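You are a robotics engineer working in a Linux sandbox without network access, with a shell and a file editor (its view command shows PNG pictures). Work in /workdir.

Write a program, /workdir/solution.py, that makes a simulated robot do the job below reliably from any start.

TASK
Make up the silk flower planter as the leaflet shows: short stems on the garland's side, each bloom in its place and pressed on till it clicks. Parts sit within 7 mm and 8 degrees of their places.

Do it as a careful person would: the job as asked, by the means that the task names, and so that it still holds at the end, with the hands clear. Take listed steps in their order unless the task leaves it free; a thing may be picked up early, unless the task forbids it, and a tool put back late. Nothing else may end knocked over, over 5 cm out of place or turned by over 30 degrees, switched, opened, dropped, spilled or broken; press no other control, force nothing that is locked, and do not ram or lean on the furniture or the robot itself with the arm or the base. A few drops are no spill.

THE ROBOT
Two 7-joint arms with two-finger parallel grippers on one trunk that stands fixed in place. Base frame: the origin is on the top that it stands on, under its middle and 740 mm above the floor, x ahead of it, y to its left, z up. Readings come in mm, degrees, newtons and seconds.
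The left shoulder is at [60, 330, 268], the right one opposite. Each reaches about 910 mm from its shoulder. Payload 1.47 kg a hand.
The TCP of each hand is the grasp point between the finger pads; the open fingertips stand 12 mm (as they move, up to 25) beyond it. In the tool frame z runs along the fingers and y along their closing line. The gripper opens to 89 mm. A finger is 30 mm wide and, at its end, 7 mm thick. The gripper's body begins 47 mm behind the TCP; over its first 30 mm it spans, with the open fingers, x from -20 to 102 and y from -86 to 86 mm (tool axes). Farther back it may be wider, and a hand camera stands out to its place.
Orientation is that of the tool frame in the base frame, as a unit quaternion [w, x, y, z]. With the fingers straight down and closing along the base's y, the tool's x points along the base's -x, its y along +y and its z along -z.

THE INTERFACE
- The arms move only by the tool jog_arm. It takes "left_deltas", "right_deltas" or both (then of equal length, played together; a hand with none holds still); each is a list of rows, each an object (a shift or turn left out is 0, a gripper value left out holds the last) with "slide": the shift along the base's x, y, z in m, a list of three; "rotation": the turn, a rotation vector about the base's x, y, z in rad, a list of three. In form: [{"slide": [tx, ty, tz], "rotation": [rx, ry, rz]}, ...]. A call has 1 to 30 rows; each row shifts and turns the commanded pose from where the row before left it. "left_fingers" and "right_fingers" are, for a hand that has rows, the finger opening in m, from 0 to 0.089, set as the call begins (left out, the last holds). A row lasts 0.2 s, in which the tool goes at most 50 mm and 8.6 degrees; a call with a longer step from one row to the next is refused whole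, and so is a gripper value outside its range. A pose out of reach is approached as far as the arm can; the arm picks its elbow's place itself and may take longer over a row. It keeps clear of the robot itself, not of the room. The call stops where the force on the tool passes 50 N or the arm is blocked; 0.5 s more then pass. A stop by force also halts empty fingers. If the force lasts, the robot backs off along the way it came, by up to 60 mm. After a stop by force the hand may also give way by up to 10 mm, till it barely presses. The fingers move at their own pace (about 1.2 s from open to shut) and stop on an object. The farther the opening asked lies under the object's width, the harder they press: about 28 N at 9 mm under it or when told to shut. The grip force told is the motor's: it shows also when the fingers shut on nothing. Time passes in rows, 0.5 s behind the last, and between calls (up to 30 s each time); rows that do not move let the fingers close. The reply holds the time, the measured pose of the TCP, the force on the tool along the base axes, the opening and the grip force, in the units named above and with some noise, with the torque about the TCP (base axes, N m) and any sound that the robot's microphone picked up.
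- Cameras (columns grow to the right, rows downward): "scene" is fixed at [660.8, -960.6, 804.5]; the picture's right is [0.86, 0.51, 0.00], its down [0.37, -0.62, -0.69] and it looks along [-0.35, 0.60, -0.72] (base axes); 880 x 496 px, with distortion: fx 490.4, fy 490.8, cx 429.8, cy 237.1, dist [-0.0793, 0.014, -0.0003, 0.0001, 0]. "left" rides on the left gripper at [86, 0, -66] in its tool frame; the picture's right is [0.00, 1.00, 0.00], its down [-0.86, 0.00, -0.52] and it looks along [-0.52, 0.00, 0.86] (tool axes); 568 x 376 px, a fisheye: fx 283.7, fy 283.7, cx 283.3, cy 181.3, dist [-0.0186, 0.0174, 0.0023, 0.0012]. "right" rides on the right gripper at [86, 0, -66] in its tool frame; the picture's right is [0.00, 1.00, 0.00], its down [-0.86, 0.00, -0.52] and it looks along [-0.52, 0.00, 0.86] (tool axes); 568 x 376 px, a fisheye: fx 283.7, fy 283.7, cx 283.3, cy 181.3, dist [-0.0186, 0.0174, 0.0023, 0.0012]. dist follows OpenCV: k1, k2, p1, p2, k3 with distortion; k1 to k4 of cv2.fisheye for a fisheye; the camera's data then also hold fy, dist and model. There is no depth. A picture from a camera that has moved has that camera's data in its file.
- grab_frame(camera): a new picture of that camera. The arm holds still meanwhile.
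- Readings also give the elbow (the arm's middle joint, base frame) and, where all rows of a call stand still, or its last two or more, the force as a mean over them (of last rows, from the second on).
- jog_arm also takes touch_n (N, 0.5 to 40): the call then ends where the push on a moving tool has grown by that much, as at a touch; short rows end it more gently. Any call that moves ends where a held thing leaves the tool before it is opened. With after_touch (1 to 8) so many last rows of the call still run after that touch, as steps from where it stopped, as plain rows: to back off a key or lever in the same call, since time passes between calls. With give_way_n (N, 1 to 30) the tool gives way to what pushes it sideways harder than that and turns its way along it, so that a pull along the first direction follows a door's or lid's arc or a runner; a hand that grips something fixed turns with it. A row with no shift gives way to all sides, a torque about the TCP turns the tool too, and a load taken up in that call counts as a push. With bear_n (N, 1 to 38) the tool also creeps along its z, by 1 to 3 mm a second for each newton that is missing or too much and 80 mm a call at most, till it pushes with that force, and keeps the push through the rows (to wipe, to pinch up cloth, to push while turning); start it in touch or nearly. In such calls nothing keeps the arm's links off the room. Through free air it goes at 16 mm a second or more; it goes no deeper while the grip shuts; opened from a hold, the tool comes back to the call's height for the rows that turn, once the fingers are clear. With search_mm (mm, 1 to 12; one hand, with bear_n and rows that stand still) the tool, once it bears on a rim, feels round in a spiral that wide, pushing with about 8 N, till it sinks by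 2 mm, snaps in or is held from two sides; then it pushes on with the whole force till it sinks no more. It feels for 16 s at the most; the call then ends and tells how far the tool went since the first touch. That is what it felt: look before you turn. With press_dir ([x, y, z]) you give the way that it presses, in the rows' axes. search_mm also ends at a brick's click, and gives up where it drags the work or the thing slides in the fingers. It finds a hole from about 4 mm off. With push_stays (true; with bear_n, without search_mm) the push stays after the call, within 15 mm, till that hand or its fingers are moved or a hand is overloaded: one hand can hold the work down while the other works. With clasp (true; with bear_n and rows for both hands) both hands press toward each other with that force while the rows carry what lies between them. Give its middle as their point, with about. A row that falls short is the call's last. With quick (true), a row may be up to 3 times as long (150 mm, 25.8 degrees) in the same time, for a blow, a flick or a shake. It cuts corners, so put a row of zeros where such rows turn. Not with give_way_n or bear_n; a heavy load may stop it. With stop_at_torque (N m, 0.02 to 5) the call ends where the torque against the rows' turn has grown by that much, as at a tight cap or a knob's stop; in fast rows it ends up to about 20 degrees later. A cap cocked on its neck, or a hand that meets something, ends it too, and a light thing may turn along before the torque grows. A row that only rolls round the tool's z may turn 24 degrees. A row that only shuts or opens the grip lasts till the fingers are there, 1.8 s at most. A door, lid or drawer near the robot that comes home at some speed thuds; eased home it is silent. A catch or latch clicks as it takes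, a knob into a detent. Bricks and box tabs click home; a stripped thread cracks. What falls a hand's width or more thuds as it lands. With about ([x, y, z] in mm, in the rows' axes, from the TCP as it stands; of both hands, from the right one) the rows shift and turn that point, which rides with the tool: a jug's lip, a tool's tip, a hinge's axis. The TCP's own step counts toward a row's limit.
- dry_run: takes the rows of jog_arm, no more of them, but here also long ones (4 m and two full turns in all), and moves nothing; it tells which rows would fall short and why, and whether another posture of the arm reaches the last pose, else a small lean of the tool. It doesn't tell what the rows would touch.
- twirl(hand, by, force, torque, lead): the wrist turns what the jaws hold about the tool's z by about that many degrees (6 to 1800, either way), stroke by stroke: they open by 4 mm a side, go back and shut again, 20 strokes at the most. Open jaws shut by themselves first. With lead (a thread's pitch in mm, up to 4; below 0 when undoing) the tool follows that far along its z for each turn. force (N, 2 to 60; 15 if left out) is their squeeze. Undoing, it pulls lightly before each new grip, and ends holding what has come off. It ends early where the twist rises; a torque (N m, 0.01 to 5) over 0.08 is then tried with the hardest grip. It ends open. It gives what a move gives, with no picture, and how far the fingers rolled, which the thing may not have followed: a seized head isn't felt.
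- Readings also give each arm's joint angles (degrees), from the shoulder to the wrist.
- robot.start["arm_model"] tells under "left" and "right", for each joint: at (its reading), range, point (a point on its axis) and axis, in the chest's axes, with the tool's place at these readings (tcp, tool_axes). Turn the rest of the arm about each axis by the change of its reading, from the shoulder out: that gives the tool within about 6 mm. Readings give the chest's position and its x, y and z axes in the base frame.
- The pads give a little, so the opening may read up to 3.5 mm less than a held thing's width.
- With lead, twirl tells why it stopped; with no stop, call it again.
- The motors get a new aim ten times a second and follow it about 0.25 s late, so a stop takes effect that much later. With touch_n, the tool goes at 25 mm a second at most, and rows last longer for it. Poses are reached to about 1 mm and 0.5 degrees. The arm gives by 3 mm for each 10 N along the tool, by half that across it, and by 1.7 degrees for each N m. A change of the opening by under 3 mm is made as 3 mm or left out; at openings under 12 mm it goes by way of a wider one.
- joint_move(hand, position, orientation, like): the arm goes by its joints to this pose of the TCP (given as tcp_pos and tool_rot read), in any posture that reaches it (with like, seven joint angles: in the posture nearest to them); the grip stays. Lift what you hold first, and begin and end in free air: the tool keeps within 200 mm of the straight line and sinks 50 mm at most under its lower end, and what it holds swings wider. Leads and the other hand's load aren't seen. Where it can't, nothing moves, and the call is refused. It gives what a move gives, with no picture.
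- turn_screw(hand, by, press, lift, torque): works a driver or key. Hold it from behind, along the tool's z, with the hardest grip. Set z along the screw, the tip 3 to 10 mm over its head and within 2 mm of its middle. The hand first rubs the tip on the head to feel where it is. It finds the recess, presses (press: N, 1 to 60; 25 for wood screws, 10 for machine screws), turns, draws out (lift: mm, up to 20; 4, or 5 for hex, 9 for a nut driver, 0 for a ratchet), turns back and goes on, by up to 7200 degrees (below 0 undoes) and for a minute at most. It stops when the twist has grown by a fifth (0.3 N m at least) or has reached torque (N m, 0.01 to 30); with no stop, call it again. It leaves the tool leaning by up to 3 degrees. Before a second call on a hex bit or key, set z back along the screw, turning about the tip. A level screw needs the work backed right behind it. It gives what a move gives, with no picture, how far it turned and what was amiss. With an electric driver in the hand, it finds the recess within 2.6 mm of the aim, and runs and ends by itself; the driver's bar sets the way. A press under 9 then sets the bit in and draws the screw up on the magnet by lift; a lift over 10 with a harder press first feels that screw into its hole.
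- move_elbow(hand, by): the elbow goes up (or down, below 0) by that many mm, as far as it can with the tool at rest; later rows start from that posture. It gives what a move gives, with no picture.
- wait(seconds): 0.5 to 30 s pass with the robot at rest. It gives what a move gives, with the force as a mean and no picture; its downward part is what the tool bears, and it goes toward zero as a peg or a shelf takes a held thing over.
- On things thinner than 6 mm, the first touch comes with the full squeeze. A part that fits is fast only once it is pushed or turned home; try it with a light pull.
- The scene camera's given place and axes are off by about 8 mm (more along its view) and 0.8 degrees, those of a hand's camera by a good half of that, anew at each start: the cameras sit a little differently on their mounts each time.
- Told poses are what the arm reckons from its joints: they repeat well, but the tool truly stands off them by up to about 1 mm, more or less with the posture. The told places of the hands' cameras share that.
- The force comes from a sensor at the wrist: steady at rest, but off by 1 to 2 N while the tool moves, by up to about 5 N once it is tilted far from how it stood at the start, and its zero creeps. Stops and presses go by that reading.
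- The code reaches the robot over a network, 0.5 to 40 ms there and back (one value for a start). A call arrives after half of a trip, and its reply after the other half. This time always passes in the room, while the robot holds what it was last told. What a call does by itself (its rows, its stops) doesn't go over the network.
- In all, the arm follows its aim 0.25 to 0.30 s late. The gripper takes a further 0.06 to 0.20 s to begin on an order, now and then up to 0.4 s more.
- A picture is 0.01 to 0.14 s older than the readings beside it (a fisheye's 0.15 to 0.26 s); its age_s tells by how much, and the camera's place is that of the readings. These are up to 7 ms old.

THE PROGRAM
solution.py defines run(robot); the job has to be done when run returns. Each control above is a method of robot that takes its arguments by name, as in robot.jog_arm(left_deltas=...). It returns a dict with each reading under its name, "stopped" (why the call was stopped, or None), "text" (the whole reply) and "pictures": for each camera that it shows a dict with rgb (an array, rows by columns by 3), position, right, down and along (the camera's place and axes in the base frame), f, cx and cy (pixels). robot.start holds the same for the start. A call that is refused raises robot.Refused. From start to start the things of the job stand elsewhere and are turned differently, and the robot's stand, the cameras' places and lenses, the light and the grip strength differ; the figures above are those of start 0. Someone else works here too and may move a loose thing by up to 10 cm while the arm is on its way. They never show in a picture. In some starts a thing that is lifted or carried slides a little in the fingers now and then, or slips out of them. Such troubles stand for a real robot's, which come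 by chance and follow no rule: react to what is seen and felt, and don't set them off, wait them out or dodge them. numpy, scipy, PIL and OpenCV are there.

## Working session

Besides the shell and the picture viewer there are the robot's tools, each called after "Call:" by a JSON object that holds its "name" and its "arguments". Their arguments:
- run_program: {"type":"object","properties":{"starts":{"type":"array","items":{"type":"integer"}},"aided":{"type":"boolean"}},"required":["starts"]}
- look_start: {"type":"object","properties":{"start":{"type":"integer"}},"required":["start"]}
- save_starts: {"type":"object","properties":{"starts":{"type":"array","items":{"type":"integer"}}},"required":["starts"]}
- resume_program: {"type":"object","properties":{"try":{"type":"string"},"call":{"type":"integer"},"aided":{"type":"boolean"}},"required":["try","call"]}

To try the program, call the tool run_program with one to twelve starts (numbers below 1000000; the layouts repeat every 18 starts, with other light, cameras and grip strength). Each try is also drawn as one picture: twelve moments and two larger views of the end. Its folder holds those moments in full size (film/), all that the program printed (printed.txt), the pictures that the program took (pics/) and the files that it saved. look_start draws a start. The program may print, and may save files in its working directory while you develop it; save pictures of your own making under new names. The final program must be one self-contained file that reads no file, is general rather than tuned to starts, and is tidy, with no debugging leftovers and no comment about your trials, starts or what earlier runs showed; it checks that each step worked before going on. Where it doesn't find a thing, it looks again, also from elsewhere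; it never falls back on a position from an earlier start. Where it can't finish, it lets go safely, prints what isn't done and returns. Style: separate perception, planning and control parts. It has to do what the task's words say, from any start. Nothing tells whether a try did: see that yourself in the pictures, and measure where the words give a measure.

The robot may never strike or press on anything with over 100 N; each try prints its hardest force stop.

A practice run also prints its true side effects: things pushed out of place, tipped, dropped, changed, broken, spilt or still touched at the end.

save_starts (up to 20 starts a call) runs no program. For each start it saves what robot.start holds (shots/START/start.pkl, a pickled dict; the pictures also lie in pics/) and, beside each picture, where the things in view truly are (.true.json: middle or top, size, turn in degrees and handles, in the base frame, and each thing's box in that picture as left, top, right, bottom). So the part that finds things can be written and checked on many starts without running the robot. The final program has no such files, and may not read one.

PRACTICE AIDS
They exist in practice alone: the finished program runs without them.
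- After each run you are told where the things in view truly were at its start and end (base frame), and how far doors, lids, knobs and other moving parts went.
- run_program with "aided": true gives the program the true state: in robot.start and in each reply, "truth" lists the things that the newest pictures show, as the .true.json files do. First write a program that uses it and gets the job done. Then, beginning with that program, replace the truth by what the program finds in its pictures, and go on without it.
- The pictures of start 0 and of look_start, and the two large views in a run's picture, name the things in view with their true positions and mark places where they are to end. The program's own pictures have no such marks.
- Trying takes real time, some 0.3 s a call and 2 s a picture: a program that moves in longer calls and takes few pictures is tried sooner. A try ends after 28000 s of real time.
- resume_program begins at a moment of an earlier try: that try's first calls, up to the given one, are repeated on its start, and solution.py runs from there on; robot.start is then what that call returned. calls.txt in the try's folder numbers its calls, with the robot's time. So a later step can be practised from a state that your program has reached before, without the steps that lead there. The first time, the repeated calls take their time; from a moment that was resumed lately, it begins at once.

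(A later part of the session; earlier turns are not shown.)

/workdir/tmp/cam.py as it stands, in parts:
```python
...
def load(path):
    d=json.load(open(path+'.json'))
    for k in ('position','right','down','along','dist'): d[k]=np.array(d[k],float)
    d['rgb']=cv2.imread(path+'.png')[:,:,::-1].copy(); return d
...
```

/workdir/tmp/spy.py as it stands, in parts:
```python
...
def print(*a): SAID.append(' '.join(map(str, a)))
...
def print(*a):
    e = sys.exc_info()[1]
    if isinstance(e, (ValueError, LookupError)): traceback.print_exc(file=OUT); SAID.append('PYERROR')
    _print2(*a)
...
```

```bash
cd /workdir && cat src/e_find.py
```

```text
class Hull:
    """The space over the table that no view shows to be empty, colour by colour, apart from what is known."""
    COARSE, FINE = 9.0, 3.0

    def __init__(self, views, table, crates, known):
        self.views, self.table = views, table
        self.walls = [wall for crate in crates for wall in crate.walls()]
        self.pale = [crate.box for crate in crates if crate.kind in ("planter", "leaflet")]
        self.solids = [solid for crate in crates for solid in crate.solids()] + known
        cells = table.points(self.COARSE, np.arange(self.COARSE / 2, 200, self.COARSE)).reshape(-1, 3)
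        self.cells = cells[table.holds(cells, 10)]
        self.classes = shown(views, self.cells, grow=4)

    def _kept(self, points, colours, grow):
        classes = shown(self.views, points, self.walls, grow)
        if colours == WHITE:
            for row, view in zip(classes, self.views):
                eye = view.pose.p
                ground = eye + (points - eye) * (eye[2] / np.maximum(eye[2] - points[:, 2:], 1))
                pale = [np.isfinite(box.crossed(eye, points)) for box in self.pale] + [~self.table.holds(ground, 25)]
                row[np.any(pale, 0) & (row & WHITE > 0)] = 0
        yes, no = votes(classes, colours)
        return points[(yes >= 2) & (yes >= 4 * no + 1)]

    def points(self, colours):
        yes, no = votes(self.classes, colours, TABLE)
        cells = self.cells[(yes >= 2) & (yes > 2 * no)]
        cells = self._kept(cells[clearance(self.solids, cells, 0.0) > -2], colours, 4)
        within = self.FINE * grid(*[(-1, 0, 1)] * 3).reshape(-1, 3) @ self.table.frame.R.T
        points = (cells[:, None] + within).reshape(-1, 3)
        return self._kept(points[clearance(self.solids, points, 0.0) > 2.5], colours, 0)


def longest_line(points):
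    """A point on, and the way of, the longest unbroken straight row of the points, and that row's points."""
    a = points[RANDOM.integers(len(points), size=4000)]
    b = points[RANDOM.integers(len(points), size=4000)]
    pairs = np.flatnonzero((norm(a - b) > 30) & (norm(a - b) < 170))[:700]
    best = (0, None)
    for start, way in zip(a[pairs], unit(b - a)[pairs]):
        along = (points - start) @ way
        close = (norm(points - start - along[:, None] * way) < 3.5) & (np.abs(along) < 190)
        filled = np.bincount(((along[close] + 190) / 5).astype(int), minlength=77)
        gains = np.cumsum(np.where(filled > 0, 1 + 0.03 * np.minimum(filled, 6), -0.8))
        end = np.argmax(gains - np.minimum.accumulate(gains))
        begin = np.argmin(gains[:end + 1])
        if gains[end] - gains[begin] > best[0]:
            best = gains[end] - gains[begin], close & (along + 190 > 5 * begin + 5) & (along + 190 < 5 * end + 5)
    return points[best[1]] if best[0] > 11 else None


def stems_on_line(middle, line, views, walls, kinds):
    """The stems along a line whose length and leaves suit the pictures best, each with its worth."""
    options = []
    for way in (line, -line):
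        spots = middle + np.arange(-230.0, 230.0)[:, None] * way
        yes, no = votes(shown(views, spots, walls, grow=1), GREEN)
        green = np.cumsum(np.where(spots[:, 2] < -3, -3, (yes - 2 * no) / np.maximum(yes + 2 * no, 2)))
        ring = 9 * heading(np.arange(0, 360, 30.0)) @ axes_from(way, (0.36, 0.48, 0.8)).T
        yes, no = votes(shown(views, spots[:, None] + ring, walls), GREEN)
        leafy = np.cumsum(np.minimum((yes > no).mean(1), 0.4))
        for kind in kinds:
            length = STEM_LENGTH[kind]
            feet = np.arange(int(232 - length), 229)
            ends = feet + int(length)
            floating = np.minimum(spots[feet, 2], spots[ends, 2]) > 42
            worth = (green[ends] - green[feet]) / 124 + (leafy[ends - 42] - leafy[ends - 60]) / 40 - 0.2 * floating
            peaks = np.flatnonzero(worth == ndimage.maximum_filter1d(worth, 13))
            options += [(worth[k], Part(kind, spots[feet[k]], way)) for k in peaks]
    options.sort(key=lambda option: -option[0])
    return [option for option in options[:5] if option[0] > options[0][0] - 0.3]


def best_stem(middle, line, views, walls, kinds=tuple(STEM_LENGTH)):
    """The stem that fits best along a line, the share of its outline that is seen, and its worth.

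    A fit that leaves the line gives a better line, along which the ends are sought again."""
    for _ in range(3):
        options = [(*fit(stem, views, walls, reaches=(6, 4, 2)), worth)
                   for worth, stem in stems_on_line(middle, line, views, walls, kinds)]
        stem, share, worth = max(options, key=lambda option: 1.5 * option[1] + option[2])
        if share < 0.15 or norm(np.cross([stem.foot - middle, stem.tip - middle], line)).max() < 2:
            break
        middle, line = stem.middle, stem.axis
    return stem.placed(Pose(max(2.8 - stem.foot[2], 0) * UP)), share, worth


def stem_at(place, views, walls):
    """The stem in a hole, where it may also stand too high or upside down, and the share of its outline in view."""
    rivals = [place, Part(place.kind, place.tip, -UP)] + [place.placed(Pose(rise * UP)) for rise in (12, 22, 32)]
    return max((fit(stem, views, walls, (2, 2, 2, 1.2, 1.2, 1e-3), Pose(place.at(HOLE_DEPTH)), reaches=(6, 4, 2))
                for stem in rivals), key=lambda found: found[1])


def surest_first(found):
    return [part for _, part in sorted(found, key=lambda pair: -pair[0])]


def find_stems(hull):
    """The stems, the surest first."""
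    points, found = hull.points(GREEN), []
    for _ in range(18):
        row = longest_line(points) if len(points) > 20 else None
        if row is None:
            break
        line = np.linalg.svd(row - row.mean(0), full_matrices=False)[2][0]
        stem, share, worth = best_stem(row.mean(0), line, hull.views, hull.walls)
        taken = clearance([solid for _, seen in found for solid in seen.solids()], stem.probes(), 0.0)
        if share > 0.3 and share + worth > 1.0 and (taken < 3).mean() < 0.45:
            found.append((share, stem))
            points = points[clearance(stem.solids(), points, 0.0) > 4]
        points = points[cdist(points, row).min(1) > (2 if share > 0.3 else 6)]
    return surest_first(found)


SHIFT_ONLY = (10, 10, 15, 1e-3, 1e-3, 1e-3)
SLIDE_ONLY = (10, 10, 0.3, 1e-3, 1e-3, 1e-3)


def lumps(points, step):
    """Places where the points lie thick with few round about, the most marked first."""
    cells = ((points - points.min(0)) / step).astype(int)
    counts = np.zeros(cells.max(0) + 1)
    np.add.at(counts, tuple(cells.T), 1)
    inner, outer = (ndimage.uniform_filter(counts, size, mode="constant") for size in (3, 9))
    worth = inner - 1.3 * outer
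    peaks = np.argwhere((worth == ndimage.maximum_filter(worth, 3)) & (worth > 4))
    return points.min(0) + (peaks[np.argsort(-worth[tuple(peaks.T)])] + 0.5) * step


def find_blooms(hull, kind):
    """The blooms of one colour, the surest first. Much else is white, so a white one must show more of its outline."""
    points, found, tried = hull.points(COLOURS[kind]), [], []
    least = 0.45 if kind == "white" else 0.25
    for middle in lumps(points, hull.COARSE) if len(points) else []:
        if len(tried) == 5 or any(norm(middle - place) < 28 for place in tried):
            continue
        for _ in range(3):
            middle = points[norm(points - middle) < 24].mean(0)
        tried.append(middle)
        bloom, share = fit(Part(kind, middle - BLOOM_WAIST * UP, UP), hull.views, hull.walls, SHIFT_ONLY)
        filled = (norm(points - bloom.middle) < 24).sum() > 350
        if share > least and filled and all(norm(bloom.middle - seen.middle) > 30 for _, seen in found):
            found.append((share, bloom))
    return surest_first(found)


def socket_evidence(middle, axes, views, walls):
    """For each axis that a bloom with this middle may have, how well the views show its socket there."""
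    sockets = middle - axes * (BLOOM_WAIST - 4.5)
    probes = sockets[:, None] + 2.5 * grid(*[(-1, 1)] * 3).reshape(-1, 3)
    evidence = np.zeros(len(axes))
    for view, classes in zip(views, shown(views, probes, walls)):
        sight = unit(probes - view.pose.p)
        beyond = np.maximum(((probes - middle) * sight).sum(-1, keepdims=True), 0)
        bare = norm(probes - beyond * sight - middle) > BLOOM_WIDTH / 2 - 3
        evidence += (np.where(classes & (GREEN | OLIVE) > 0, 1.0, -0.7 * (classes > 0)) * bare).mean(1)
    return evidence


def study_bloom(bloom, views, walls, ground):
    """The bloom with its lean, which its socket and its height give away, and the share of its outline that is seen.

    It most likely rests on the ground, but may also lie on something else."""
    def merit(middle, axes):
        height, leans = min(middle[2] - ground, BLOOM_WAIST), angle_between(axes, UP)
        likely = sum(np.exp(-((leans - lean) / 18) ** 2 - ((height - waist) / 6) ** 2)
                     for lean, waist in BLOOM_RESTS.items())
        raised = np.clip((middle[2] - ground - BLOOM_WAIST) / 4, 0, 1)
        return socket_evidence(middle, axes, views, walls) / len(views) + 0.25 * likely * (1 - 0.5 * raised)

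    middle = fit(bloom, views, walls, SHIFT_ONLY, reaches=(16, 12, 8, 5, 3))[0].middle
    standing, lying = (level(middle) + (ground + BLOOM_RESTS[lean]) * UP for lean in (UPRIGHT, ON_ITS_SIDE))
    standing, _ = fit(Part(bloom.kind, standing - BLOOM_WAIST * UP, UP), views, walls, SLIDE_ONLY, reaches=(12, 8))
    starts = [(standing.middle, UP, SLIDE_ONLY), (middle, UP, SHIFT_ONLY), (middle, -UP, SHIFT_ONLY)]
    for at, leans, doubt in ((middle, range(12, 170, 12), (5, 5, 5, 8, 8, 8)),
                             (lying, [ON_ITS_SIDE], (5, 5, 0.5, 1, 1, 12))):
        slanted = np.array([turn(heading(yaw), lean) @ UP for lean in leans for yaw in range(0, 360, 12)])
        starts.append((at, slanted[np.argmax(merit(at, slanted))], doubt))
    fits = [fit(Part(bloom.kind, at - BLOOM_WAIST * axis, axis), views, walls, doubt, reaches=(5, 3, 2))
            for at, axis, doubt in starts]
    fits = fits[:3] + [(seen, share) for seen, share in fits[3:] if 9 < seen.lean < 165]
    return max(fits, key=lambda found: found[1] + 0.4 * merit(found[0].middle, found[0].axis[None])[0])


def study_holder(holder, views, walls=()):
    """The holder on whichever side it lies, which its outline and its holes tell; and the share of that outline."""
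    options = []
    for roll in (0, 90, 180, 270):
        seen, share = fit(holder.rolled(roll), views, walls, reaches=(6, 4, 2))
        sights = [view.pose.p - seen.middle for view in views]
        facing = sum(norm(sight) < 500 and angle_between(sight, seen.pose.R[:, 2]) < 56 for sight in sights)
        placed, count = fit_holes(seen, views, doubt=(2, 2, 2, 1, 1, 1))
        options.append((share + 0.3 * (count - 1.5 * facing) / (4 * facing + 2) + 0.03 * (roll == 0), placed, share))
    return max(options, key=lambda option: option[0])[1:]


def tumbled_holder(views, table):
    """The holder however it lies, sought along the space that shows its colour; None if it isn't seen."""
    points = kept = Hull(views, table, [], []).points(OLIVE)
    for radius in (150, 80, 55, 45):
        if len(kept) < 4000:
            return None
        middle = np.median(kept, 0)
        line = np.linalg.svd(kept - middle, full_matrices=False)[2][0]
        kept = points[(norm(np.cross(points - middle, line)) < radius) & (norm(points - middle) < 170)]
    centred = Pose(kept.mean(0), axes_from(UP - line * line[2], line))
    rough = Crate("holder", centred * Pose(-SIZES["holder"][2] / 2 * UP))
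    fits = [fit(rough.rolled(roll), views, reaches=(18, 11, 6, 3)) for roll in range(0, 180, 20)]
    holder, share = study_holder(max(fits, key=lambda found: found[1])[0], views)
    return holder if share > 0.25 else None


def find_holder(views, table, floor):
    """The holder, which is expected to stand on a floor of this height. Its holes tell whether it does."""
    holder, count = find_crate("holder", views, table, floor=floor, least=0.6), 0
    if holder:
        holder, count = fit_holes(holder, views, reach=14, doubt=(10, 10, 10, 2, 2, 5))
    if count < 8 or holder.lean > 3 or abs(holder.pose.p[2] - floor) > 4:
        holder = tumbled_holder(views, table) or holder
    if holder is None:
        return None
    for height in (0.0, PLANTER_FLOOR):
        pose = upright(level(holder.pose.p) + height * UP, bearing(holder.pose.R[:, 0]))
        standing = Crate("holder", pose, seated=height > 0)
        if abs(holder.pose.p[2] - height) < 4 and holder.lean < 3:
            if not standing.seated or presence(planter_round(standing), views, [standing.box]) > 0:
                return fit_holes(standing, views)[0]
    return replace(holder, seated=False)


def pushed_along(holder, view):
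    """Whether the holder's holes show farther along it than where they should."""
    counts = [len(find_holes(view, holder.placed(Pose(slide * holder.pose.R[:, 0])), 15)[0]) for slide in (0, -28, 28)]
    return max(counts) >= counts[0] + 2


def planter_round(holder):
    return Crate("planter", upright(level(holder.pose.p), bearing(holder.pose.R[:, 0])))


# How a part may have slid along itself (mm) or turned between the pads (degrees); the first is none.
SLIPS = [(0, 0)] + [(0, twist) for twist in (-8, 8, -16, 16, -24, 24)] + [(slide, 0) for slide in (-6, 6, -12, 12)]
BLOOM_SLIPS = SLIPS + [(0, twist) for twist in (-34, 34, -45, 45, -57, 57)]


def study_load(load, view):
    """The load as the hand's own picture shows it, in the tool frame; None if it isn't there."""
    believed = load.placed(view.tool)
    if load.kind == "holder":
        seen, count = fit_holes(believed, [view.bare()], reach=15, doubt=(8, 0.5, 3, 0.2, 4, 0.2))
        if seen.pose.gap(believed.pose)[1] < 2.2:
            seen, count = fit_holes(believed, [view.bare()], reach=15, doubt=(8, 0.5, 3, 0.2, 0.2, 0.2))
        return seen.placed(view.tool.inverse()) if count >= 2 else None
    along = (np.array([0, 0, fingertip(7) - 8]) - load.foot) @ load.axis
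    pivot, bare = view.tool * Pose(load.at(along), axes_from(load.axis, (0, 1, 0))), [view.bare()]
    doubt = (0.5, 1.0, 3.0, 3.0, 1.5, 1e-3) if load.is_stem else (1.0, 1.5, 1.5, 3.0, 5.0, 1e-3)
    starts = [pivot.nudged([0, 0, slide, twist, 0, 0]) for slide, twist in (SLIPS if load.is_stem else BLOOM_SLIPS)]
    fits = [fit(believed.placed(start * pivot.inverse()), bare, (), doubt, start, reaches=(10, 6, 3, 2))
            for start in starts]
    seen, share = max(fits, key=lambda found: found[1])
    if share < max(fits[0][1] + 0.14, 0.66):
        seen, share = fits[0]
    return seen.placed(view.tool.inverse()) if share > 0.13 else None
```

```bash
cd /workdir && sed -n 60,400p src/b_kit.py; cat src/l_body.py | grep -v "^    (\|^        (\|^     (" | head -120
```

```text
class Turned:
    """A solid of revolution, given by its radius along its axis."""

    def __init__(self, foot, axis, outline):
        self.foot, self.axis, self.outline = np.array(foot, float), unit(axis), np.array(outline, float)
        ends = self.foot + np.outer(self.outline[[0, -1], 0], self.axis)
        radius = self.outline[:, 1].max()
        self.bounds = ends.min(0) - radius, ends.max(0) + radius

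    def corners(self):
        ring = heading(np.arange(0, 360, 15.0)) @ axes_from(self.axis, (0.36, 0.48, 0.8)).T
        return np.vstack([self.foot + along * self.axis + radius * ring for along, radius in self.outline])

    def distance(self, points):
        along = (points - self.foot) @ self.axis
        flat = np.stack([along, norm(points - self.foot - along[:, None] * self.axis)], -1)
        rim = np.vstack([self.outline[0] * [1, 0], self.outline, self.outline[-1] * [1, 0]])
        start, run = rim[:-1], np.diff(rim, axis=0)
        offset = flat[:, None] - start
        share = np.clip((offset * run).sum(-1) / np.maximum((run * run).sum(-1), 1e-9), 0, 1)
        gap = norm(offset - share[..., None] * run).min(1)
        inside = flat[:, 1] < np.interp(along, *self.outline.T, left=-1, right=-1)
        return np.where(inside, -gap, gap)


class Foliage(Turned):
    """Where a stem's leaves may be. They fill little of it."""


class Balls:
    def __init__(self, spheres):
        self.centres, self.radii = spheres[:, :3], spheres[:, 3]
        self.bounds = (self.centres - self.radii[:, None]).min(0), (self.centres + self.radii[:, None]).max(0)

    def distance(self, points):
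        return (cdist(points, self.centres) - self.radii).min(1)


FAR = 45.0


def clearance(solids, centres, radii):
    """The gap between each sphere and the nearest solid, FAR at the most."""
    points, reach = centres.reshape(-1, 3), np.broadcast_to(radii, centres.shape[:-1]).ravel()
    gaps = np.full(len(points), FAR)
    low, high = (points - (reach + FAR)[:, None]).T.copy(), (points + (reach + FAR)[:, None]).T.copy()
    for solid in solids:
        near = np.flatnonzero((low[2] < solid.bounds[1][2]) & (high[2] > solid.bounds[0][2]))
        for k in (0, 1):
            near = near[(low[k, near] < solid.bounds[1][k]) & (high[k, near] > solid.bounds[0][k])]
        if len(near):
            gaps[near] = np.minimum(gaps[near], solid.distance(points[near]) - reach[near])
    return gaps.reshape(centres.shape[:-1])


def beads(*corners, spacing=0.7):
    """Spheres (x, y, z, radius) strung along a line of such spheres."""
    corners = np.array(corners, float)
    strung = [corners[:1]]
    for a, b in zip(corners, corners[1:]):
        count = int(np.ceil(norm(b[:3] - a[:3]) / (spacing * (a[3] + b[3]) / 2)))
        strung.append(np.linspace(a, b, count + 1)[1:])
    return np.vstack(strung)


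def placed_spheres(spheres, pose):
    return np.column_stack([pose.out(spheres[:, :3]), spheres[:, 3]])


@dataclass(eq=False)
class Crate:
    """The planter, the holder (seated once it is in the planter), a wooden rack, or the leaflet
    (its frame is under its front edge, y to its back)."""
    kind: str
    pose: Pose
    seated: bool = False

    @property
    def middle(self):
        return self.box.pose.p

    @property
    def lean(self):
        return angle_between(self.pose.R[:, 2], UP)

    @property
    def overturned(self):
        return self.lean > 50

    @property
    def box(self):
        if self.kind == "leaflet":
            return Box.standing(self.pose * Pose(R=turn((1, 0, 0), -LEAFLET_LEAN)), (LEAFLET[0], 2, LEAFLET[1]))
        return Box.standing(self.pose, SIZES[self.kind])

    def walls(self):
        """What can't be seen through."""
        if self.kind != "planter":
            return [self.box]
        x, y, z = np.array(SIZES["planter"]) * [0.5, 0.5, 1]
        return [Box(self.pose, low, high) for low, high in (
            ((-x, -y, 0), (x, PLANTER_WALL - y, z)), ((-x, y - PLANTER_WALL, 0), (x, y, z)),
            ((-x, -y, 0), (PLANTER_WALL - x, y, z)), ((x - PLANTER_WALL, -y, 0), (x, y, z)),
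            ((-x, -y, 0), (x, y, PLANTER_FLOOR)))]

    def solids(self):
        """What can't be moved through: that takes in the board's pegs and the leaflet's stand."""
        if self.kind == "board":
            return [self.box] + [Turned(self.pose.out((x, y, 0)), UP, [(0, 6), (17, 6), (17.1, 2), (25, 2)])
                                 for x in (-62, 0, 62) for y in (-32, 32)]
        if self.kind == "leaflet":
            return [Box(self.box.pose, -self.box.half - 4, self.box.half + [4, 150, 4])]
        return self.walls()

    def pieces(self):
        """Convex pieces to look for, each with its colours and how exactly it is known."""
        if self.seated:
            x, y, z = np.array(SIZES["holder"]) * [0.5, 0.5, 1]
            return [(Box(self.pose, (-x, -y, SIZES["planter"][2] - PLANTER_FLOOR), (x, y, z)), OLIVE, 0.8)]
        return [(self.box, COLOURS[self.kind], 0.4)]

    def probes(self):
        """Points that show its colour from all sides."""
        return self.box.pose.out(0.85 * self.box.half * grid((-1, -0.5, 0, 0.5, 1), (-1, 0, 1), (0, 1)).reshape(-1, 3))

    def spheres(self):
        length, width, height = SIZES[self.kind]
        end, side = length / 2 - 12, width / 2 - 12
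        rows = [beads((-end, y, z, 16), (end, y, z, 16), spacing=1.4) for y in (-side, side) for z in (13, height - 13)]
        return placed_spheres(np.vstack(rows), self.pose)

    def placed(self, pose):
        return replace(self, pose=pose * self.pose)

    def rolled(self, degrees):
        """Turned about its long axis."""
        return self.placed(Pose().turned(turn(self.pose.R[:, 0], degrees), self.middle))

    def frames(self):
        """Its frame, and the others in which it looks the same."""
        return [self.pose * upright((0, 0, 0), yaw) for yaw in (0, 180)]

    def motion_to(self, other):
        return min(other.frames(), key=lambda frame: frame.gap(self.pose)[1]) * self.pose.inverse()


@dataclass(eq=False)
class Part:
    """A stem or a bloom: where its lower end is and which way it points from there."""
    kind: str
    foot: np.ndarray
    axis: np.ndarray

    @property
    def is_stem(self):
        return self.kind in STEM_LENGTH

    @property
    def length(self):
        return STEM_LENGTH.get(self.kind, BLOOM_HEIGHT)

    @property
    def tip(self):
        return self.at(self.length)

    @property
    def middle(self):
        return self.at(self.length / 2 if self.is_stem else BLOOM_WAIST)

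    @property
    def lean(self):
        return angle_between(self.axis, UP)

    @property
    def overturned(self):
        return not self.is_stem and self.lean > 110

    def at(self, along):
        return self.foot + np.multiply.outer(along, self.axis)

    def _turned(self, outline):
        return Turned(self.foot, self.axis, outline)

    def leaves(self):
        return Foliage(self.foot, self.axis, [(self.length - 70, 3), (self.length - 42, 22), (self.length - 39, 22)])

    def solids(self):
        if not self.is_stem:
            return [self._turned(SOCKET + PETALS)]
        end = self.length
        return [self._turned([(0, 4), (STEM_FOOT, 4), (STEM_FOOT + 1, 3), (end - 15, 3), (end - 12, 5), (end - PIN, 5),
                              (end - PIN + 0.1, 2), (end, 2)]), self.leaves()]

    def pieces(self):
        """Convex pieces to look for, each with its colours and how exactly it is known."""
        if not self.is_stem:
            return [(self._turned(PETALS), COLOURS[self.kind], 1.2), (self._turned(SOCKET), GREEN | OLIVE, 0.4)]
        end = self.length
        outlines = [[(0, 1.5), (2, 3), (5, 4), (STEM_FOOT, 4)], [(STEM_FOOT, 3), (end - 68, 3)],
                    [(end - 45, 3), (end - 14, 3)], [(end - 14, 3), (end - 11, 5), (end - PIN, 5)],
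                    [(end - PIN, 2), (end - 2, 2), (end, 0.8)]]
        return [(self._turned(outline), GREEN, 0.25) for outline in outlines]

    def probes(self):
        """Points that show its colour from all sides."""
        if self.is_stem:
            return self.at(np.linspace(8, self.length - 12, 14))
        return self.middle + 7 * grid(*[(-1, 1)] * 3).reshape(-1, 3)

    def spheres(self):
        if self.is_stem:
            return np.vstack([beads((*self.at(4.0), 4), (*self.at(self.length - 4), 4), spacing=2),
                              [(*self.at(self.length - 48), 20)]])
        return np.array([(*self.at(5.5), 5.5), (*self.at(BLOOM_WAIST), 22)])

    def placed(self, pose):
        return Part(self.kind, pose.out(self.foot), pose.R @ self.axis)

    def frames(self):
        """Frames at its foot, with z along it, all round. The first has a level x."""
        first = Pose(self.foot, axes_from(self.axis, np.cross(UP, self.axis) + [0, 1e-6, 0]))
        return [first * upright((0, 0, 0), roll) for roll in np.arange(0, 360, 7.5)]

    def motion_to(self, other):
        return Pose(other.foot, turn_between(self.axis, other.axis)) * Pose(-self.foot)


def mirrored(spheres, signs):
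    return np.vstack([spheres, spheres * [*signs, 1]])


# The right arm's foot and first six links, from the shoulder, with all joints at 0. The left is its mirror image.
LINK_SPHERES = [
    beads((0, 0, -250, 52), (0, 0, -130, 50)),
    beads((0, 0, -90, 50), (0, 0, 0, 52)),
    beads((0, 82, 0, 54), (0, 78, 85, 48), (0, 0, 110, 50), (0, 0, 170, 47)),
    beads((0, 0, 205, 47), (52, 0, 293, 52)),
    beads((52, -82, 293, 52), (-20, -75, 355, 46), (-25, 0, 385, 46), (-25, 0, 440, 44)),
    beads((-25, 0, 470, 43), (-25, -50, 530, 38), (-25, -58, 635, 42)),
    beads((-25, 12, 635, 44), (-101, 0, 630, 44), (-101, 0, 700, 41)),
]
BACK_OF_HAND = np.vstack([
    beads((0, 0, -175, 40), (0, 0, -150, 39)),
    mirrored(beads((0, 16, -125, 37), (2, 22, -95, 31), (4, 28, -70, 26)), (1, -1, 1)),
    beads((4, -40, -59, 13), (4, 40, -59, 13), spacing=1.6),
    mirrored(beads((-10, -40, -56, 11), (-10, 40, -56, 11), spacing=1.3) - [4, 0, 0, 0], (-1, 1, 1)) + [4, 0, 0, 0],
    mirrored(beads((-45, 7, -110, 17), (-45, 7, -92, 17), spacing=1.2), (1, -1, 1)),
    beads((42, 0, -118, 9), (76, 0, -94, 9), spacing=1.6),
    [(91, 0, -81, 20), (0, -44, -166, 12), (0, 44, -166, 12)],
])
FINGER_HALF_WIDTH = 15.5


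def fingertip(opening):
    """How far the fingertips stand beyond the TCP."""
    return np.sqrt(55.0 ** 2 - (opening / 2 - 9) ** 2) - 30


def hand_spheres(opening):
    """The gripper at this opening as spheres in the tool frame."""
    y, tip = opening / 2, fingertip(opening)
    pad = [(x, y + 3.3, tip - z, 3.5) for x in np.linspace(-12.3, 12.3, 5) for z in np.linspace(3.3, 36, 6)]
    crank = np.interp(opening, (0, 44, 89), (44, 62, 78)), np.interp(opening, (0, 8, 44, 89), (-43, -45, -51, -70))
    finger = np.vstack([
        pad,
        [(x, y + thick, tip - 0.3, 0.3)
         for x in (0.3 - FINGER_HALF_WIDTH, FINGER_HALF_WIDTH - 0.3) for thick in (0.3, 6.2)],
        beads((0, y + 6, tip - 15, 8), (0, y + 6, tip - 36, 8), spacing=1.3),
        mirrored(beads((7, y + 11, tip - 45, 8), (7, 20, -75, 8), spacing=2.0)[:3], (-1, 1, 1)),
        beads((0, y + 19, tip - 53, 8), (0, *crank, 8), (0, 46, crank[1] - 14, 8), spacing=9),
        [(0, (y + 19 + crank[0]) / 2, (tip - 53 + crank[1]) / 2, 8)],
    ])
    return np.vstack([BACK_OF_HAND, mirrored(finger, (1, -1, 1))])
```

```bash
cd /workdir && cat src/d_fit.py; cat runs/048_start131/pics/465_left.json; python - <<'E'
import pickle
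d=pickle.load(open('/workdir/shots/131/start.pkl','rb')); print(d.keys())
E
```

```text
RANGE = 640.0


def shown(views, points, walls=(), grow=0):
    """The colour classes that each view shows at the points, and within so many pixels of them."""
    table = np.zeros((len(views), *points.shape[:-1]), np.uint8)
    for row, view in zip(table, views):
        classes = view.classes
        for axis in (0, 1):
            classes = np.bitwise_or.reduce([np.roll(classes, by, axis) for by in range(-grow, grow + 1)])
        row[...] = view.read(classes * (view.classes > 0), view.pixels(points)) * (norm(points - view.pose.p) < RANGE)
        if walls:
            row[row > 0] *= ~view.behind(points[row > 0], walls)
    return table


def votes(classes, colours, against=BACKGROUND):
    """For each point, how many views show one of the colours there and how many show that it isn't."""
    return (classes & colours > 0).sum(0), ((classes & colours == 0) & (classes & against > 0)).sum(0)


def silhouette(eye, pieces, spacing):
    """Points along the joint outline of convex pieces (each given by its corners) as seen from the eye,
    the ways that lead out of it there, and the number of each point's piece."""
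    middle = np.vstack(pieces).mean(0)
    frame = Pose(eye, axes_from(middle - eye, (0.48, 0.6, 0.64)))
    if min(frame.into(corners)[:, 2].min() for corners in pieces) < 10:
        return np.zeros((0, 3)), np.zeros((0, 3)), np.zeros(0, int)

    def flattened(points):
        local = frame.into(points)
        return local[:, :2] / local[:, 2:] * norm(middle - eye)

    rows, rims = [], []
    for number, corners in enumerate(pieces):
        flat = flattened(corners)
        ring = cv2.convexHull(flat.astype(np.float32), returnPoints=False)[:, 0]
        ring = np.append(ring, ring[0])
        travelled = np.concatenate([[0], np.cumsum(norm(np.diff(flat[ring], axis=0)) + 1e-6)])
        at = np.interp(np.arange(spacing / 2, travelled[-1], spacing), travelled, np.arange(len(ring)))
        a, b = corners[ring[at.astype(int)]], corners[ring[at.astype(int) + 1]]
        rows.append(np.column_stack([a + (at % 1)[:, None] * (b - a), b - a, np.full(len(at), number)]))
        rims.append(flat[ring])
    rows = np.vstack(rows)
    points, numbers = rows[:, :3], rows[:, 6].astype(int)
    normals = unit(np.cross(rows[:, 3:6], points - eye))
    beside, outer = flattened(points + 1.5 * normals), np.ones(len(points), bool)
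    for rim in rims:
        run, offset = np.diff(rim, axis=0), beside[:, None] - rim[:-1]
        outer &= np.any(run[:, 0] * offset[..., 1] < run[:, 1] * offset[..., 0], 1)
    return points[outer], normals[outer], numbers[outer]


def edges(view, points, normals, colours, reach):
    """How far out along the normals the colours end (nan where they don't), and the size of a pixel there."""
    pixel = norm(points - view.pose.p) / view.focal[0]
    half = int(min(2 * reach / pixel.min(), 60)) + 7
    offsets = np.arange(-half, half + 1) * pixel[:, None] / 2
    pixels = view.pixels(points[:, None] + offsets[..., None] * normals[:, None])
    classes = view.read(view.classes, pixels)
    inside = classes & colours[:, None] > 0
    outside = (classes > 0) & ~inside
    k = np.arange(3, 2 * half - 4)
    ends = inside[:, k] & inside[:, k - 2] & ~inside[:, k + 1] & outside[:, k + 2] & outside[:, k + 4]
    at = k[np.argmin(np.where(ends, np.abs(k - half), np.inf), 1)]
    rows = np.arange(len(points))[:, None]
    profile = view.colours(pixels[rows, at[:, None] + np.arange(-3, 5)])
    contrast = profile[:, :1] - profile[:, -1:]
    share = ((profile - profile[:, -1:]) * contrast).sum(-1) / ((contrast ** 2).sum(-1) + 1e-6)
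    found = offsets[rows[:, 0], at] + (np.clip(share, 0, 1).sum(1) - 3.5) * pixel / 2
    return np.where(ends.any(1), found, np.nan), pixel


def outline_offsets(thing, views, walls, reach):
    """Rows of point, normal, offset of the edge found there, and its uncertainty, over all outlines in view."""
    solids, colours, exactness = zip(*thing.pieces())
    pieces, colours, exactness = [solid.corners() for solid in solids], np.array(colours), np.array(exactness)
    probes = np.vstack([corners[::max(len(corners) // 8, 1)] for corners in pieces] + [thing.middle])
    rows = [np.zeros((0, 8))]
    for view in views:
        if norm(thing.middle - view.pose.p) > RANGE or not view.read(view.classes, view.pixels(probes)).any():
            continue
        spacing = 8.0 if isinstance(thing, Crate) else min(norm(thing.middle - view.pose.p) / 75, 2.5)
        points, normals, numbers = silhouette(view.pose.p, pieces, spacing)
        clear = ~view.behind(points, walls)
        for out in (-1.5, 2.5):
            clear &= view.read(view.classes, view.pixels(points + out * normals)) > 0
        if clear.any():
            points, normals, numbers = points[clear], normals[clear], numbers[clear]
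            offsets, pixel = edges(view, points, normals, colours[numbers], reach)
            rows.append(np.column_stack([points, normals, offsets, np.hypot(exactness[numbers], 0.5 * pixel)]))
    return np.vstack(rows)


ON_TABLE = (20, 20, 1e-3, 1e-3, 1e-3, 10)
ANYHOW = (10, 10, 10, 15, 15, 15)


def effects(rows, pose):
    """How far the outline's points move out for each mm and degree that it is moved along and about the pose's axes."""
    points, normals = rows[:, :3], rows[:, 3:6]
    return np.column_stack([normals @ pose.R, np.radians(np.cross(points - pose.p, normals) @ pose.R)])


def robust_step(J, offsets, sigma, reach, doubt, moved):
    """The step that explains most of the offsets, for unknowns that have already been moved within their doubt."""
    prior, step = np.diag(1.0 / np.square(doubt)), np.zeros(len(doubt))
    for tolerance in (reach / 2, reach / 3, reach / 5, reach / 8):
        weights = 0.2 / sigma ** 2 / (1 + ((offsets - J @ step) / np.maximum(1.5 * sigma, tolerance)) ** 2)
        step = np.linalg.solve(J.T * weights @ J + prior, J.T @ (weights * offsets) - prior @ moved)
    return step


def fit(thing, views, walls=(), doubt=ANYHOW, pivot=None, reaches=(8, 5, 3, 2)):
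    """The thing moved till its outlines meet the edges in the pictures, and the share of them that then do.

    Its place is in doubt by so many mm and degrees along and about the pivot's axes. Blur may make it look
    thicker or thinner all round, which is fitted along with them."""
    pivot = pivot or Pose(thing.middle)
    moved, share = np.zeros(7), 0.0
    for reach in reaches:
        now = pivot.nudged(moved[:6])
        rows = outline_offsets(thing.placed(now * pivot.inverse()), views, walls, reach)
        found = rows[np.isfinite(rows[:, 6])]
        if len(found) < 12:
            return thing, 0.0
        J = np.column_stack([effects(found, now), np.ones(len(found))])
        offsets, sigma = found[:, 6] - moved[6], found[:, 7]
        step = robust_step(J, offsets, sigma, reach, [*doubt, 0.3], moved)
        moved += step
        left = offsets - J @ step + moved[6] - np.clip(moved[6], -0.5, 0.5)
        share = (np.abs(left) < 2.5 * sigma).sum() / (len(rows) + 10)
    return thing.placed(pivot.nudged(moved[:6]) * pivot.inverse()), share


def fit_camera(views, things):
    """Correct the views' camera by the outlines of things whose places are known. Returns how many points tell."""
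    camera, found = views[0].camera, []
    doubt = np.concatenate([camera.DOUBT] + [(0.8, 0.8, 0.8, 0.5, 0.5, 0.5)] * len(things))
    for reach in (12, 7, 4, 2.5):
        blocks, found = [], []
        for (number, thing), view in itertools.product(enumerate(things, 1), views):
            walls = [wall for crate in things if isinstance(crate, Crate) and crate is not thing
                     for wall in crate.walls()]
            rows = outline_offsets(thing, [view], walls, reach)
            found.append(rows[np.isfinite(rows[:, 6])])
            blocks.append(np.zeros((len(found[-1]), len(doubt))))
            blocks[-1][:, :6] = -effects(found[-1], view.pose)
            blocks[-1][:, 6 * number:6 * number + 6] = effects(found[-1], Pose(thing.middle))
        found, moved = np.vstack(found), np.pad(camera.correction, (0, len(doubt) - 6))
        step = robust_step(np.vstack(blocks), found[:, 6], found[:, 7], reach, doubt, moved)
        camera.correct(camera.correction + step[:6])
    return len(found)


def rectangle_matches(evidence, step, inside, outside, yaws):
    """The best places (score, cell, yaw) for a rectangle on evidence of 1 with its rim on evidence of -1."""
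    radius = int(np.abs(outside).max() * 1.25 / step) + 2
    offsets = grid(*[np.arange(-radius, radius + 1) * step] * 2, [0])[:, :, 0]
    scores = []
    for yaw in yaws:
        x, y, _ = np.moveaxis(offsets @ turn(UP, yaw), -1, 0)
        within, rim = ((x > x0) & (x < x1) & (y > y0) & (y < y1) for x0, x1, y0, y1 in (inside, outside))
        kernel = within / within.sum() - (rim & ~within) / (rim & ~within).sum()
        scores.append(cv2.filter2D(evidence, -1, kernel / 2, borderType=cv2.BORDER_CONSTANT))
    best = np.max(scores, 0)
    peaks = np.argwhere((best == ndimage.maximum_filter(best, 17)) & (best > 0.4))
    matches = [(best[i, j], (i, j), yaws[np.argmax([score[i, j] for score in scores])]) for i, j in peaks]
    return sorted(matches, reverse=True)[:3]


def find_crate(kind, views, table, walls=(), floor=0.0, least=0.95):
    """A crate, by its outline in the views laid together at the height of its top; None if it isn't seen."""
    if kind == "leaflet":
        height, x, yaws = 0.0, LEAFLET[0] / 2, range(-90, 90, 3)
        inside, outside = (-x, x, 0, 60), (-x - 25, x + 25, -25, 60)
    else:
        height, x, y, yaws = floor + SIZES[kind][2], SIZES[kind][0] / 2, SIZES[kind][1] / 2, range(0, 180, 3)
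        inside, outside = (-x, x, -y, y), (-x - 14, x + 14, -y - 14, y + 14)
    cells = table.points(5.0, [height])[:, :, 0]
    yes, no = votes(shown(views, cells, walls), {"planter": WHITE, "holder": OLIVE}.get(kind, COLOURS[kind]),
                    TABLE if kind == "planter" else BACKGROUND)
    found = []
    for score, cell, yaw in rectangle_matches((yes - 3 * no) / np.maximum(yes + 3 * no, 1), 5.0, inside, outside, yaws):
        crate = Crate(kind, Pose(level(cells[cell]) + floor * UP, table.frame.R @ turn(UP, yaw)), floor > 0)
        crate, share = fit(crate, views, walls, ON_TABLE, reaches=(12, 6, 3))
        found.append((score + share, crate))
    worth, crate = max(found, key=lambda pair: pair[0], default=(0, None))
    return crate if worth > least else None


def find_holes(view, holder, reach):
    """The holder's empty holes that show in the view: their numbers and pixels."""
    numbers, pixels = [], []
    offsets = grid(*[np.arange(-reach - 9, reach + 9.1, 0.5)] * 2, [0])[:, :, 0] @ holder.pose.R.T
    for number, hole in enumerate(holder.pose.out(HOLES)):
        sight = view.pose.p - hole
        if norm(sight) > 520 or angle_between(sight, holder.pose.R[:, 2]) > 66:
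            continue
        patch = view.pixels(hole + offsets)
        light, classes = view.colours(patch)[..., 1], view.read(view.classes, patch)
        if (classes == OLIVE).mean() < 0.3:
            continue
        top = ndimage.grey_closing(ndimage.gaussian_filter(light, 1.5), 35) + 1
        blobs, count = ndimage.label(light < 0.55 * top)
        spots = []
        for label in range(1, count + 1):
            blob = blobs == label
            if not 30 < blob.sum() / 4 < 95:
                continue
            reach_out = ndimage.distance_transform_edt(~blob) / 2
            rim = (reach_out > 2.5) & (reach_out < 4)
            darkness = np.clip(0.85 - light / top, 0, 0.55) * (reach_out < 2)
            centre = np.tensordot(darkness, offsets, 2) / darkness.sum()
            is_round = norm(offsets[blob] - centre).max() < 6.5
            if is_round and (classes[rim] == OLIVE).mean() > 0.75 and norm(centre) < reach:
                spots.append(centre)
        if spots:
            numbers.append(number)
            pixels.append(view.pixels(hole + min(spots, key=norm)))
    return numbers, np.array(pixels)


def fit_holes(holder, views, cameras=(), reach=6.0, doubt=ON_TABLE):
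    """The holder placed by its holes, and how many were seen. The cameras named are corrected along with it."""
    sightings = [(view, *find_holes(view, holder, reach)) for view in views]
    sightings = [sighting for sighting in sightings if sighting[1]]
    count = sum(len(numbers) for _, numbers, _ in sightings)
    if not count:
        return holder, count
    top = Pose(SIZES["holder"][2] * UP)
    scale = np.concatenate([doubt] + [camera.DOUBT for camera in cameras])

    def pose_for(six):
        return (holder.pose * top).nudged(six) * top.inverse()

    def misses(x):
        corrections = dict(zip(cameras, (x * scale)[6:].reshape(-1, 6)))
        rows = [x]
        for view, numbers, pixels in sightings:
            eye = view.told.nudged(corrections.get(view.camera, view.camera.correction))
            holes = pose_for((x * scale)[:6]).out(HOLES[numbers])
            sigma = 0.15 + 0.25 * view.focal[0] / norm(holes - eye.p)
            rows.append(((view.pixels(holes, eye) - pixels) / sigma[:, None]).ravel())
        return np.concatenate(rows)

    start = np.concatenate([np.zeros(6)] + [camera.correction for camera in cameras]) / scale
    found = optimize.least_squares(misses, start, loss="soft_l1", f_scale=2.0).x * scale
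    for camera, correction in zip(cameras, found[6:].reshape(-1, 6)):
        camera.correct(correction)
    return replace(holder, pose=pose_for(found[:6])), count


def fit_rim(planter, views):
    """The planter placed by the bright top of its walls."""
    x, y, z = np.array(SIZES["planter"]) * [0.5, 0.5, 1] - [PLANTER_WALL / 2, PLANTER_WALL / 2, 0]
    marks = [(side * np.array([a, b, 0]) + z * UP, side * np.array(out)) for side in (-1, 1) for a, b, out in
             [(a, y, (0, 1, 0)) for a in np.linspace(8 - x, x - 8, 40)]
             + [(x, b, (1, 0, 0)) for b in np.linspace(8 - y, y - 8, 16)]]
    points, normals = np.array(marks, float).transpose(1, 0, 2)
    step, half = 0.25, int(PLANTER_WALL / 2 / 0.25)
    offsets = np.arange(-16, 16.1, step)
    response = np.zeros((len(points), len(offsets)))
    for view in views:
        pixels = view.pixels(planter.pose.out(points[:, None] + offsets[:, None] * normals[:, None]))
        slope = ndimage.gaussian_filter1d(np.log(view.colours(pixels)[..., 0] + 6), 3, order=1)
        slope *= ndimage.minimum_filter1d(view.read(view.classes, pixels), 13) > 0
        response += np.roll(np.maximum(slope, 0), half, 1) + np.roll(np.maximum(-slope, 0), -half, 1)
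    effect = np.column_stack([normals[:, :2], np.radians(np.cross(points, normals)[:, 2])])
    best = np.zeros(3)
    for spread in (1.0, 0.15):
        moves = best + spread * grid(*[np.linspace(-reach, reach, 17) for reach in (5, 5, 2)]).reshape(-1, 3)
        cells = np.rint((moves @ effect.T - offsets[0]) / step).astype(int)
        best = moves[np.argmax(response[np.arange(len(points)), cells].sum(1) - 1e-3 * norm(moves) ** 2)]
    return Crate("planter", planter.pose * upright((*best[:2], 0), best[2]))


def garland_side(planter, views, walls):
    """The views' votes for the garland being on the planter's +y wall, less those for its -y wall.

    Blue paint on a wall is one vote for it; a wall that shows plain from in front is half a vote for the other."""
    total = 0.0
    for side, view in itertools.product((-1, 1), views):
        face = grid(np.arange(-90, 90), [side * (SIZES["planter"][1] / 2 + 0.3)], np.arange(12, 46))
        points = planter.pose.out(face.reshape(-1, 3))
        pixels, sight = view.pixels(points), view.pose.p - points.mean(0)
        clear = (view.read(view.classes, pixels) & (TABLE | PALE | PURPLE) > 0) & ~view.behind(points, walls)
        slant = angle_between(sight, side * planter.pose.R[:, 1])
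        if clear.mean() > 0.5 and norm(sight) < 420 and slant < 76:
            blue = view.read(view.tint[..., 1], pixels)[clear]
            painted = (blue > np.median(blue) + 0.2).mean() > 0.04
            total += side * (1.0 if painted else -0.5 * (slant < 55))
    return total


def presence(thing, views, walls):
    """From -1 where the views show a thing not to be there to 1 where they show its colour; 0 if they don't tell."""
    against = TABLE if isinstance(thing, Crate) else BACKGROUND
    yes, no = votes(shown(views, thing.probes(), walls, grow=2), COLOURS[thing.kind], against)
    return (yes.sum() - no.sum()) / (yes.sum() + no.sum() + 6)


{"position": [254.9, 216.8, 441.0], "right": [-0.7071, 0.7071, -0.0034], "down": [0.6397, 0.6417, 0.4231], "along": [0.3013, 0.297, -0.9061], "f": 283.7, "cx": 283.3, "cy": 181.3, "fy": 283.7, "dist": [-0.0186, 0.0174, 0.0023, 0.0012], "model": "fisheye", "age_s": 0.257}dict_keys(['stopped', 'text', 'time_s', 'left_tcp_pos', 'left_tool_rot', 'left_force', 'left_torque', 'left_grip_width', 'left_grip_force', 'left_joint angles', 'left_elbow', 'right_tcp_pos', 'right_tool_rot', 'right_force', 'right_torque', 'right_grip_width', 'right_grip_force', 'right_joint angles', 'right_elbow', 'chest position', 'chest axes', 'pictures', 'arm_model'])
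```

```bash
cd /workdir; ls; wc -l src/*.py; cat build.sh; ls tmp | head -100
```

```text
__pycache__
build.sh
pics
runs
shots
solution.py
src
src_bak1
src_bak10
src_bak11
src_bak12
src_bak2
src_bak3
src_bak4
src_bak5
src_bak6
src_bak7
src_bak8
src_bak9
start0
tmp
   130 src/a_head.py
   286 src/b_kit.py
   192 src/c_view.py
   302 src/d_fit.py
   264 src/e_find.py
   206 src/f_scene.py
    67 src/k_kin.py
    48 src/l_body.py
   118 src/m_world.py
   126 src/n_route.py
    99 src/o_look.py
   459 src/p_grasp.py
   154 src/r_rig.py
   540 src/s_job.py
  2991 total
#!/bin/bash
cd /workdir; cat "$@" > solution.py; python3 -m py_compile solution.py
a.png
b.png
before_wrap.py
cam.py
cands.pkl
clean_bak10.py
col1.py
dev.py
devs.py
devs2.py
devs3.py
e.py
e1.py
e2.py
e2b.py
e2c.py
e2d.py
e2e.py
e2f.py
e3.py
e4.py
e5.py
ed.py
exp.py
exp1.py
g.py
gaps.pkl
garl.pkl
inhand.pkl
kin0.py
lay.py
leaf.py
lg.sh
lib0.py
loads.pkl
m0.png
m032.txt
m035.txt
m047.txt
m1.png
m2.png
meas.py
meas_p.py
mkres.py
model.py
mont.py
moves.pkl
mp.py
o1.txt
o2.txt
ov.py
p1.py
p2.py
p2a.txt
p2b.txt
p3.py
q.py
res.py
room.py
seg.sh
seq.py
solution_018.py
spy.py
stops.pkl
t1.py
t10.py
t108.py
t11.py
t12.py
t13.py
t14.py
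t15.py
t16.py
t2.py
t3.py
t4.py
t5.out
t5.py
t6.py
t7.py
t8.py
t9.py
t_106.py
t_bind.py
t_hand.py
t_hand2.py
t_order.py
t_puts.py
t_table.py
tr.py
tr.sh
v1.py
v2.py
v3.py
w1.py
w10.py
w11.py
w12.py
w13.py
w14.py
```

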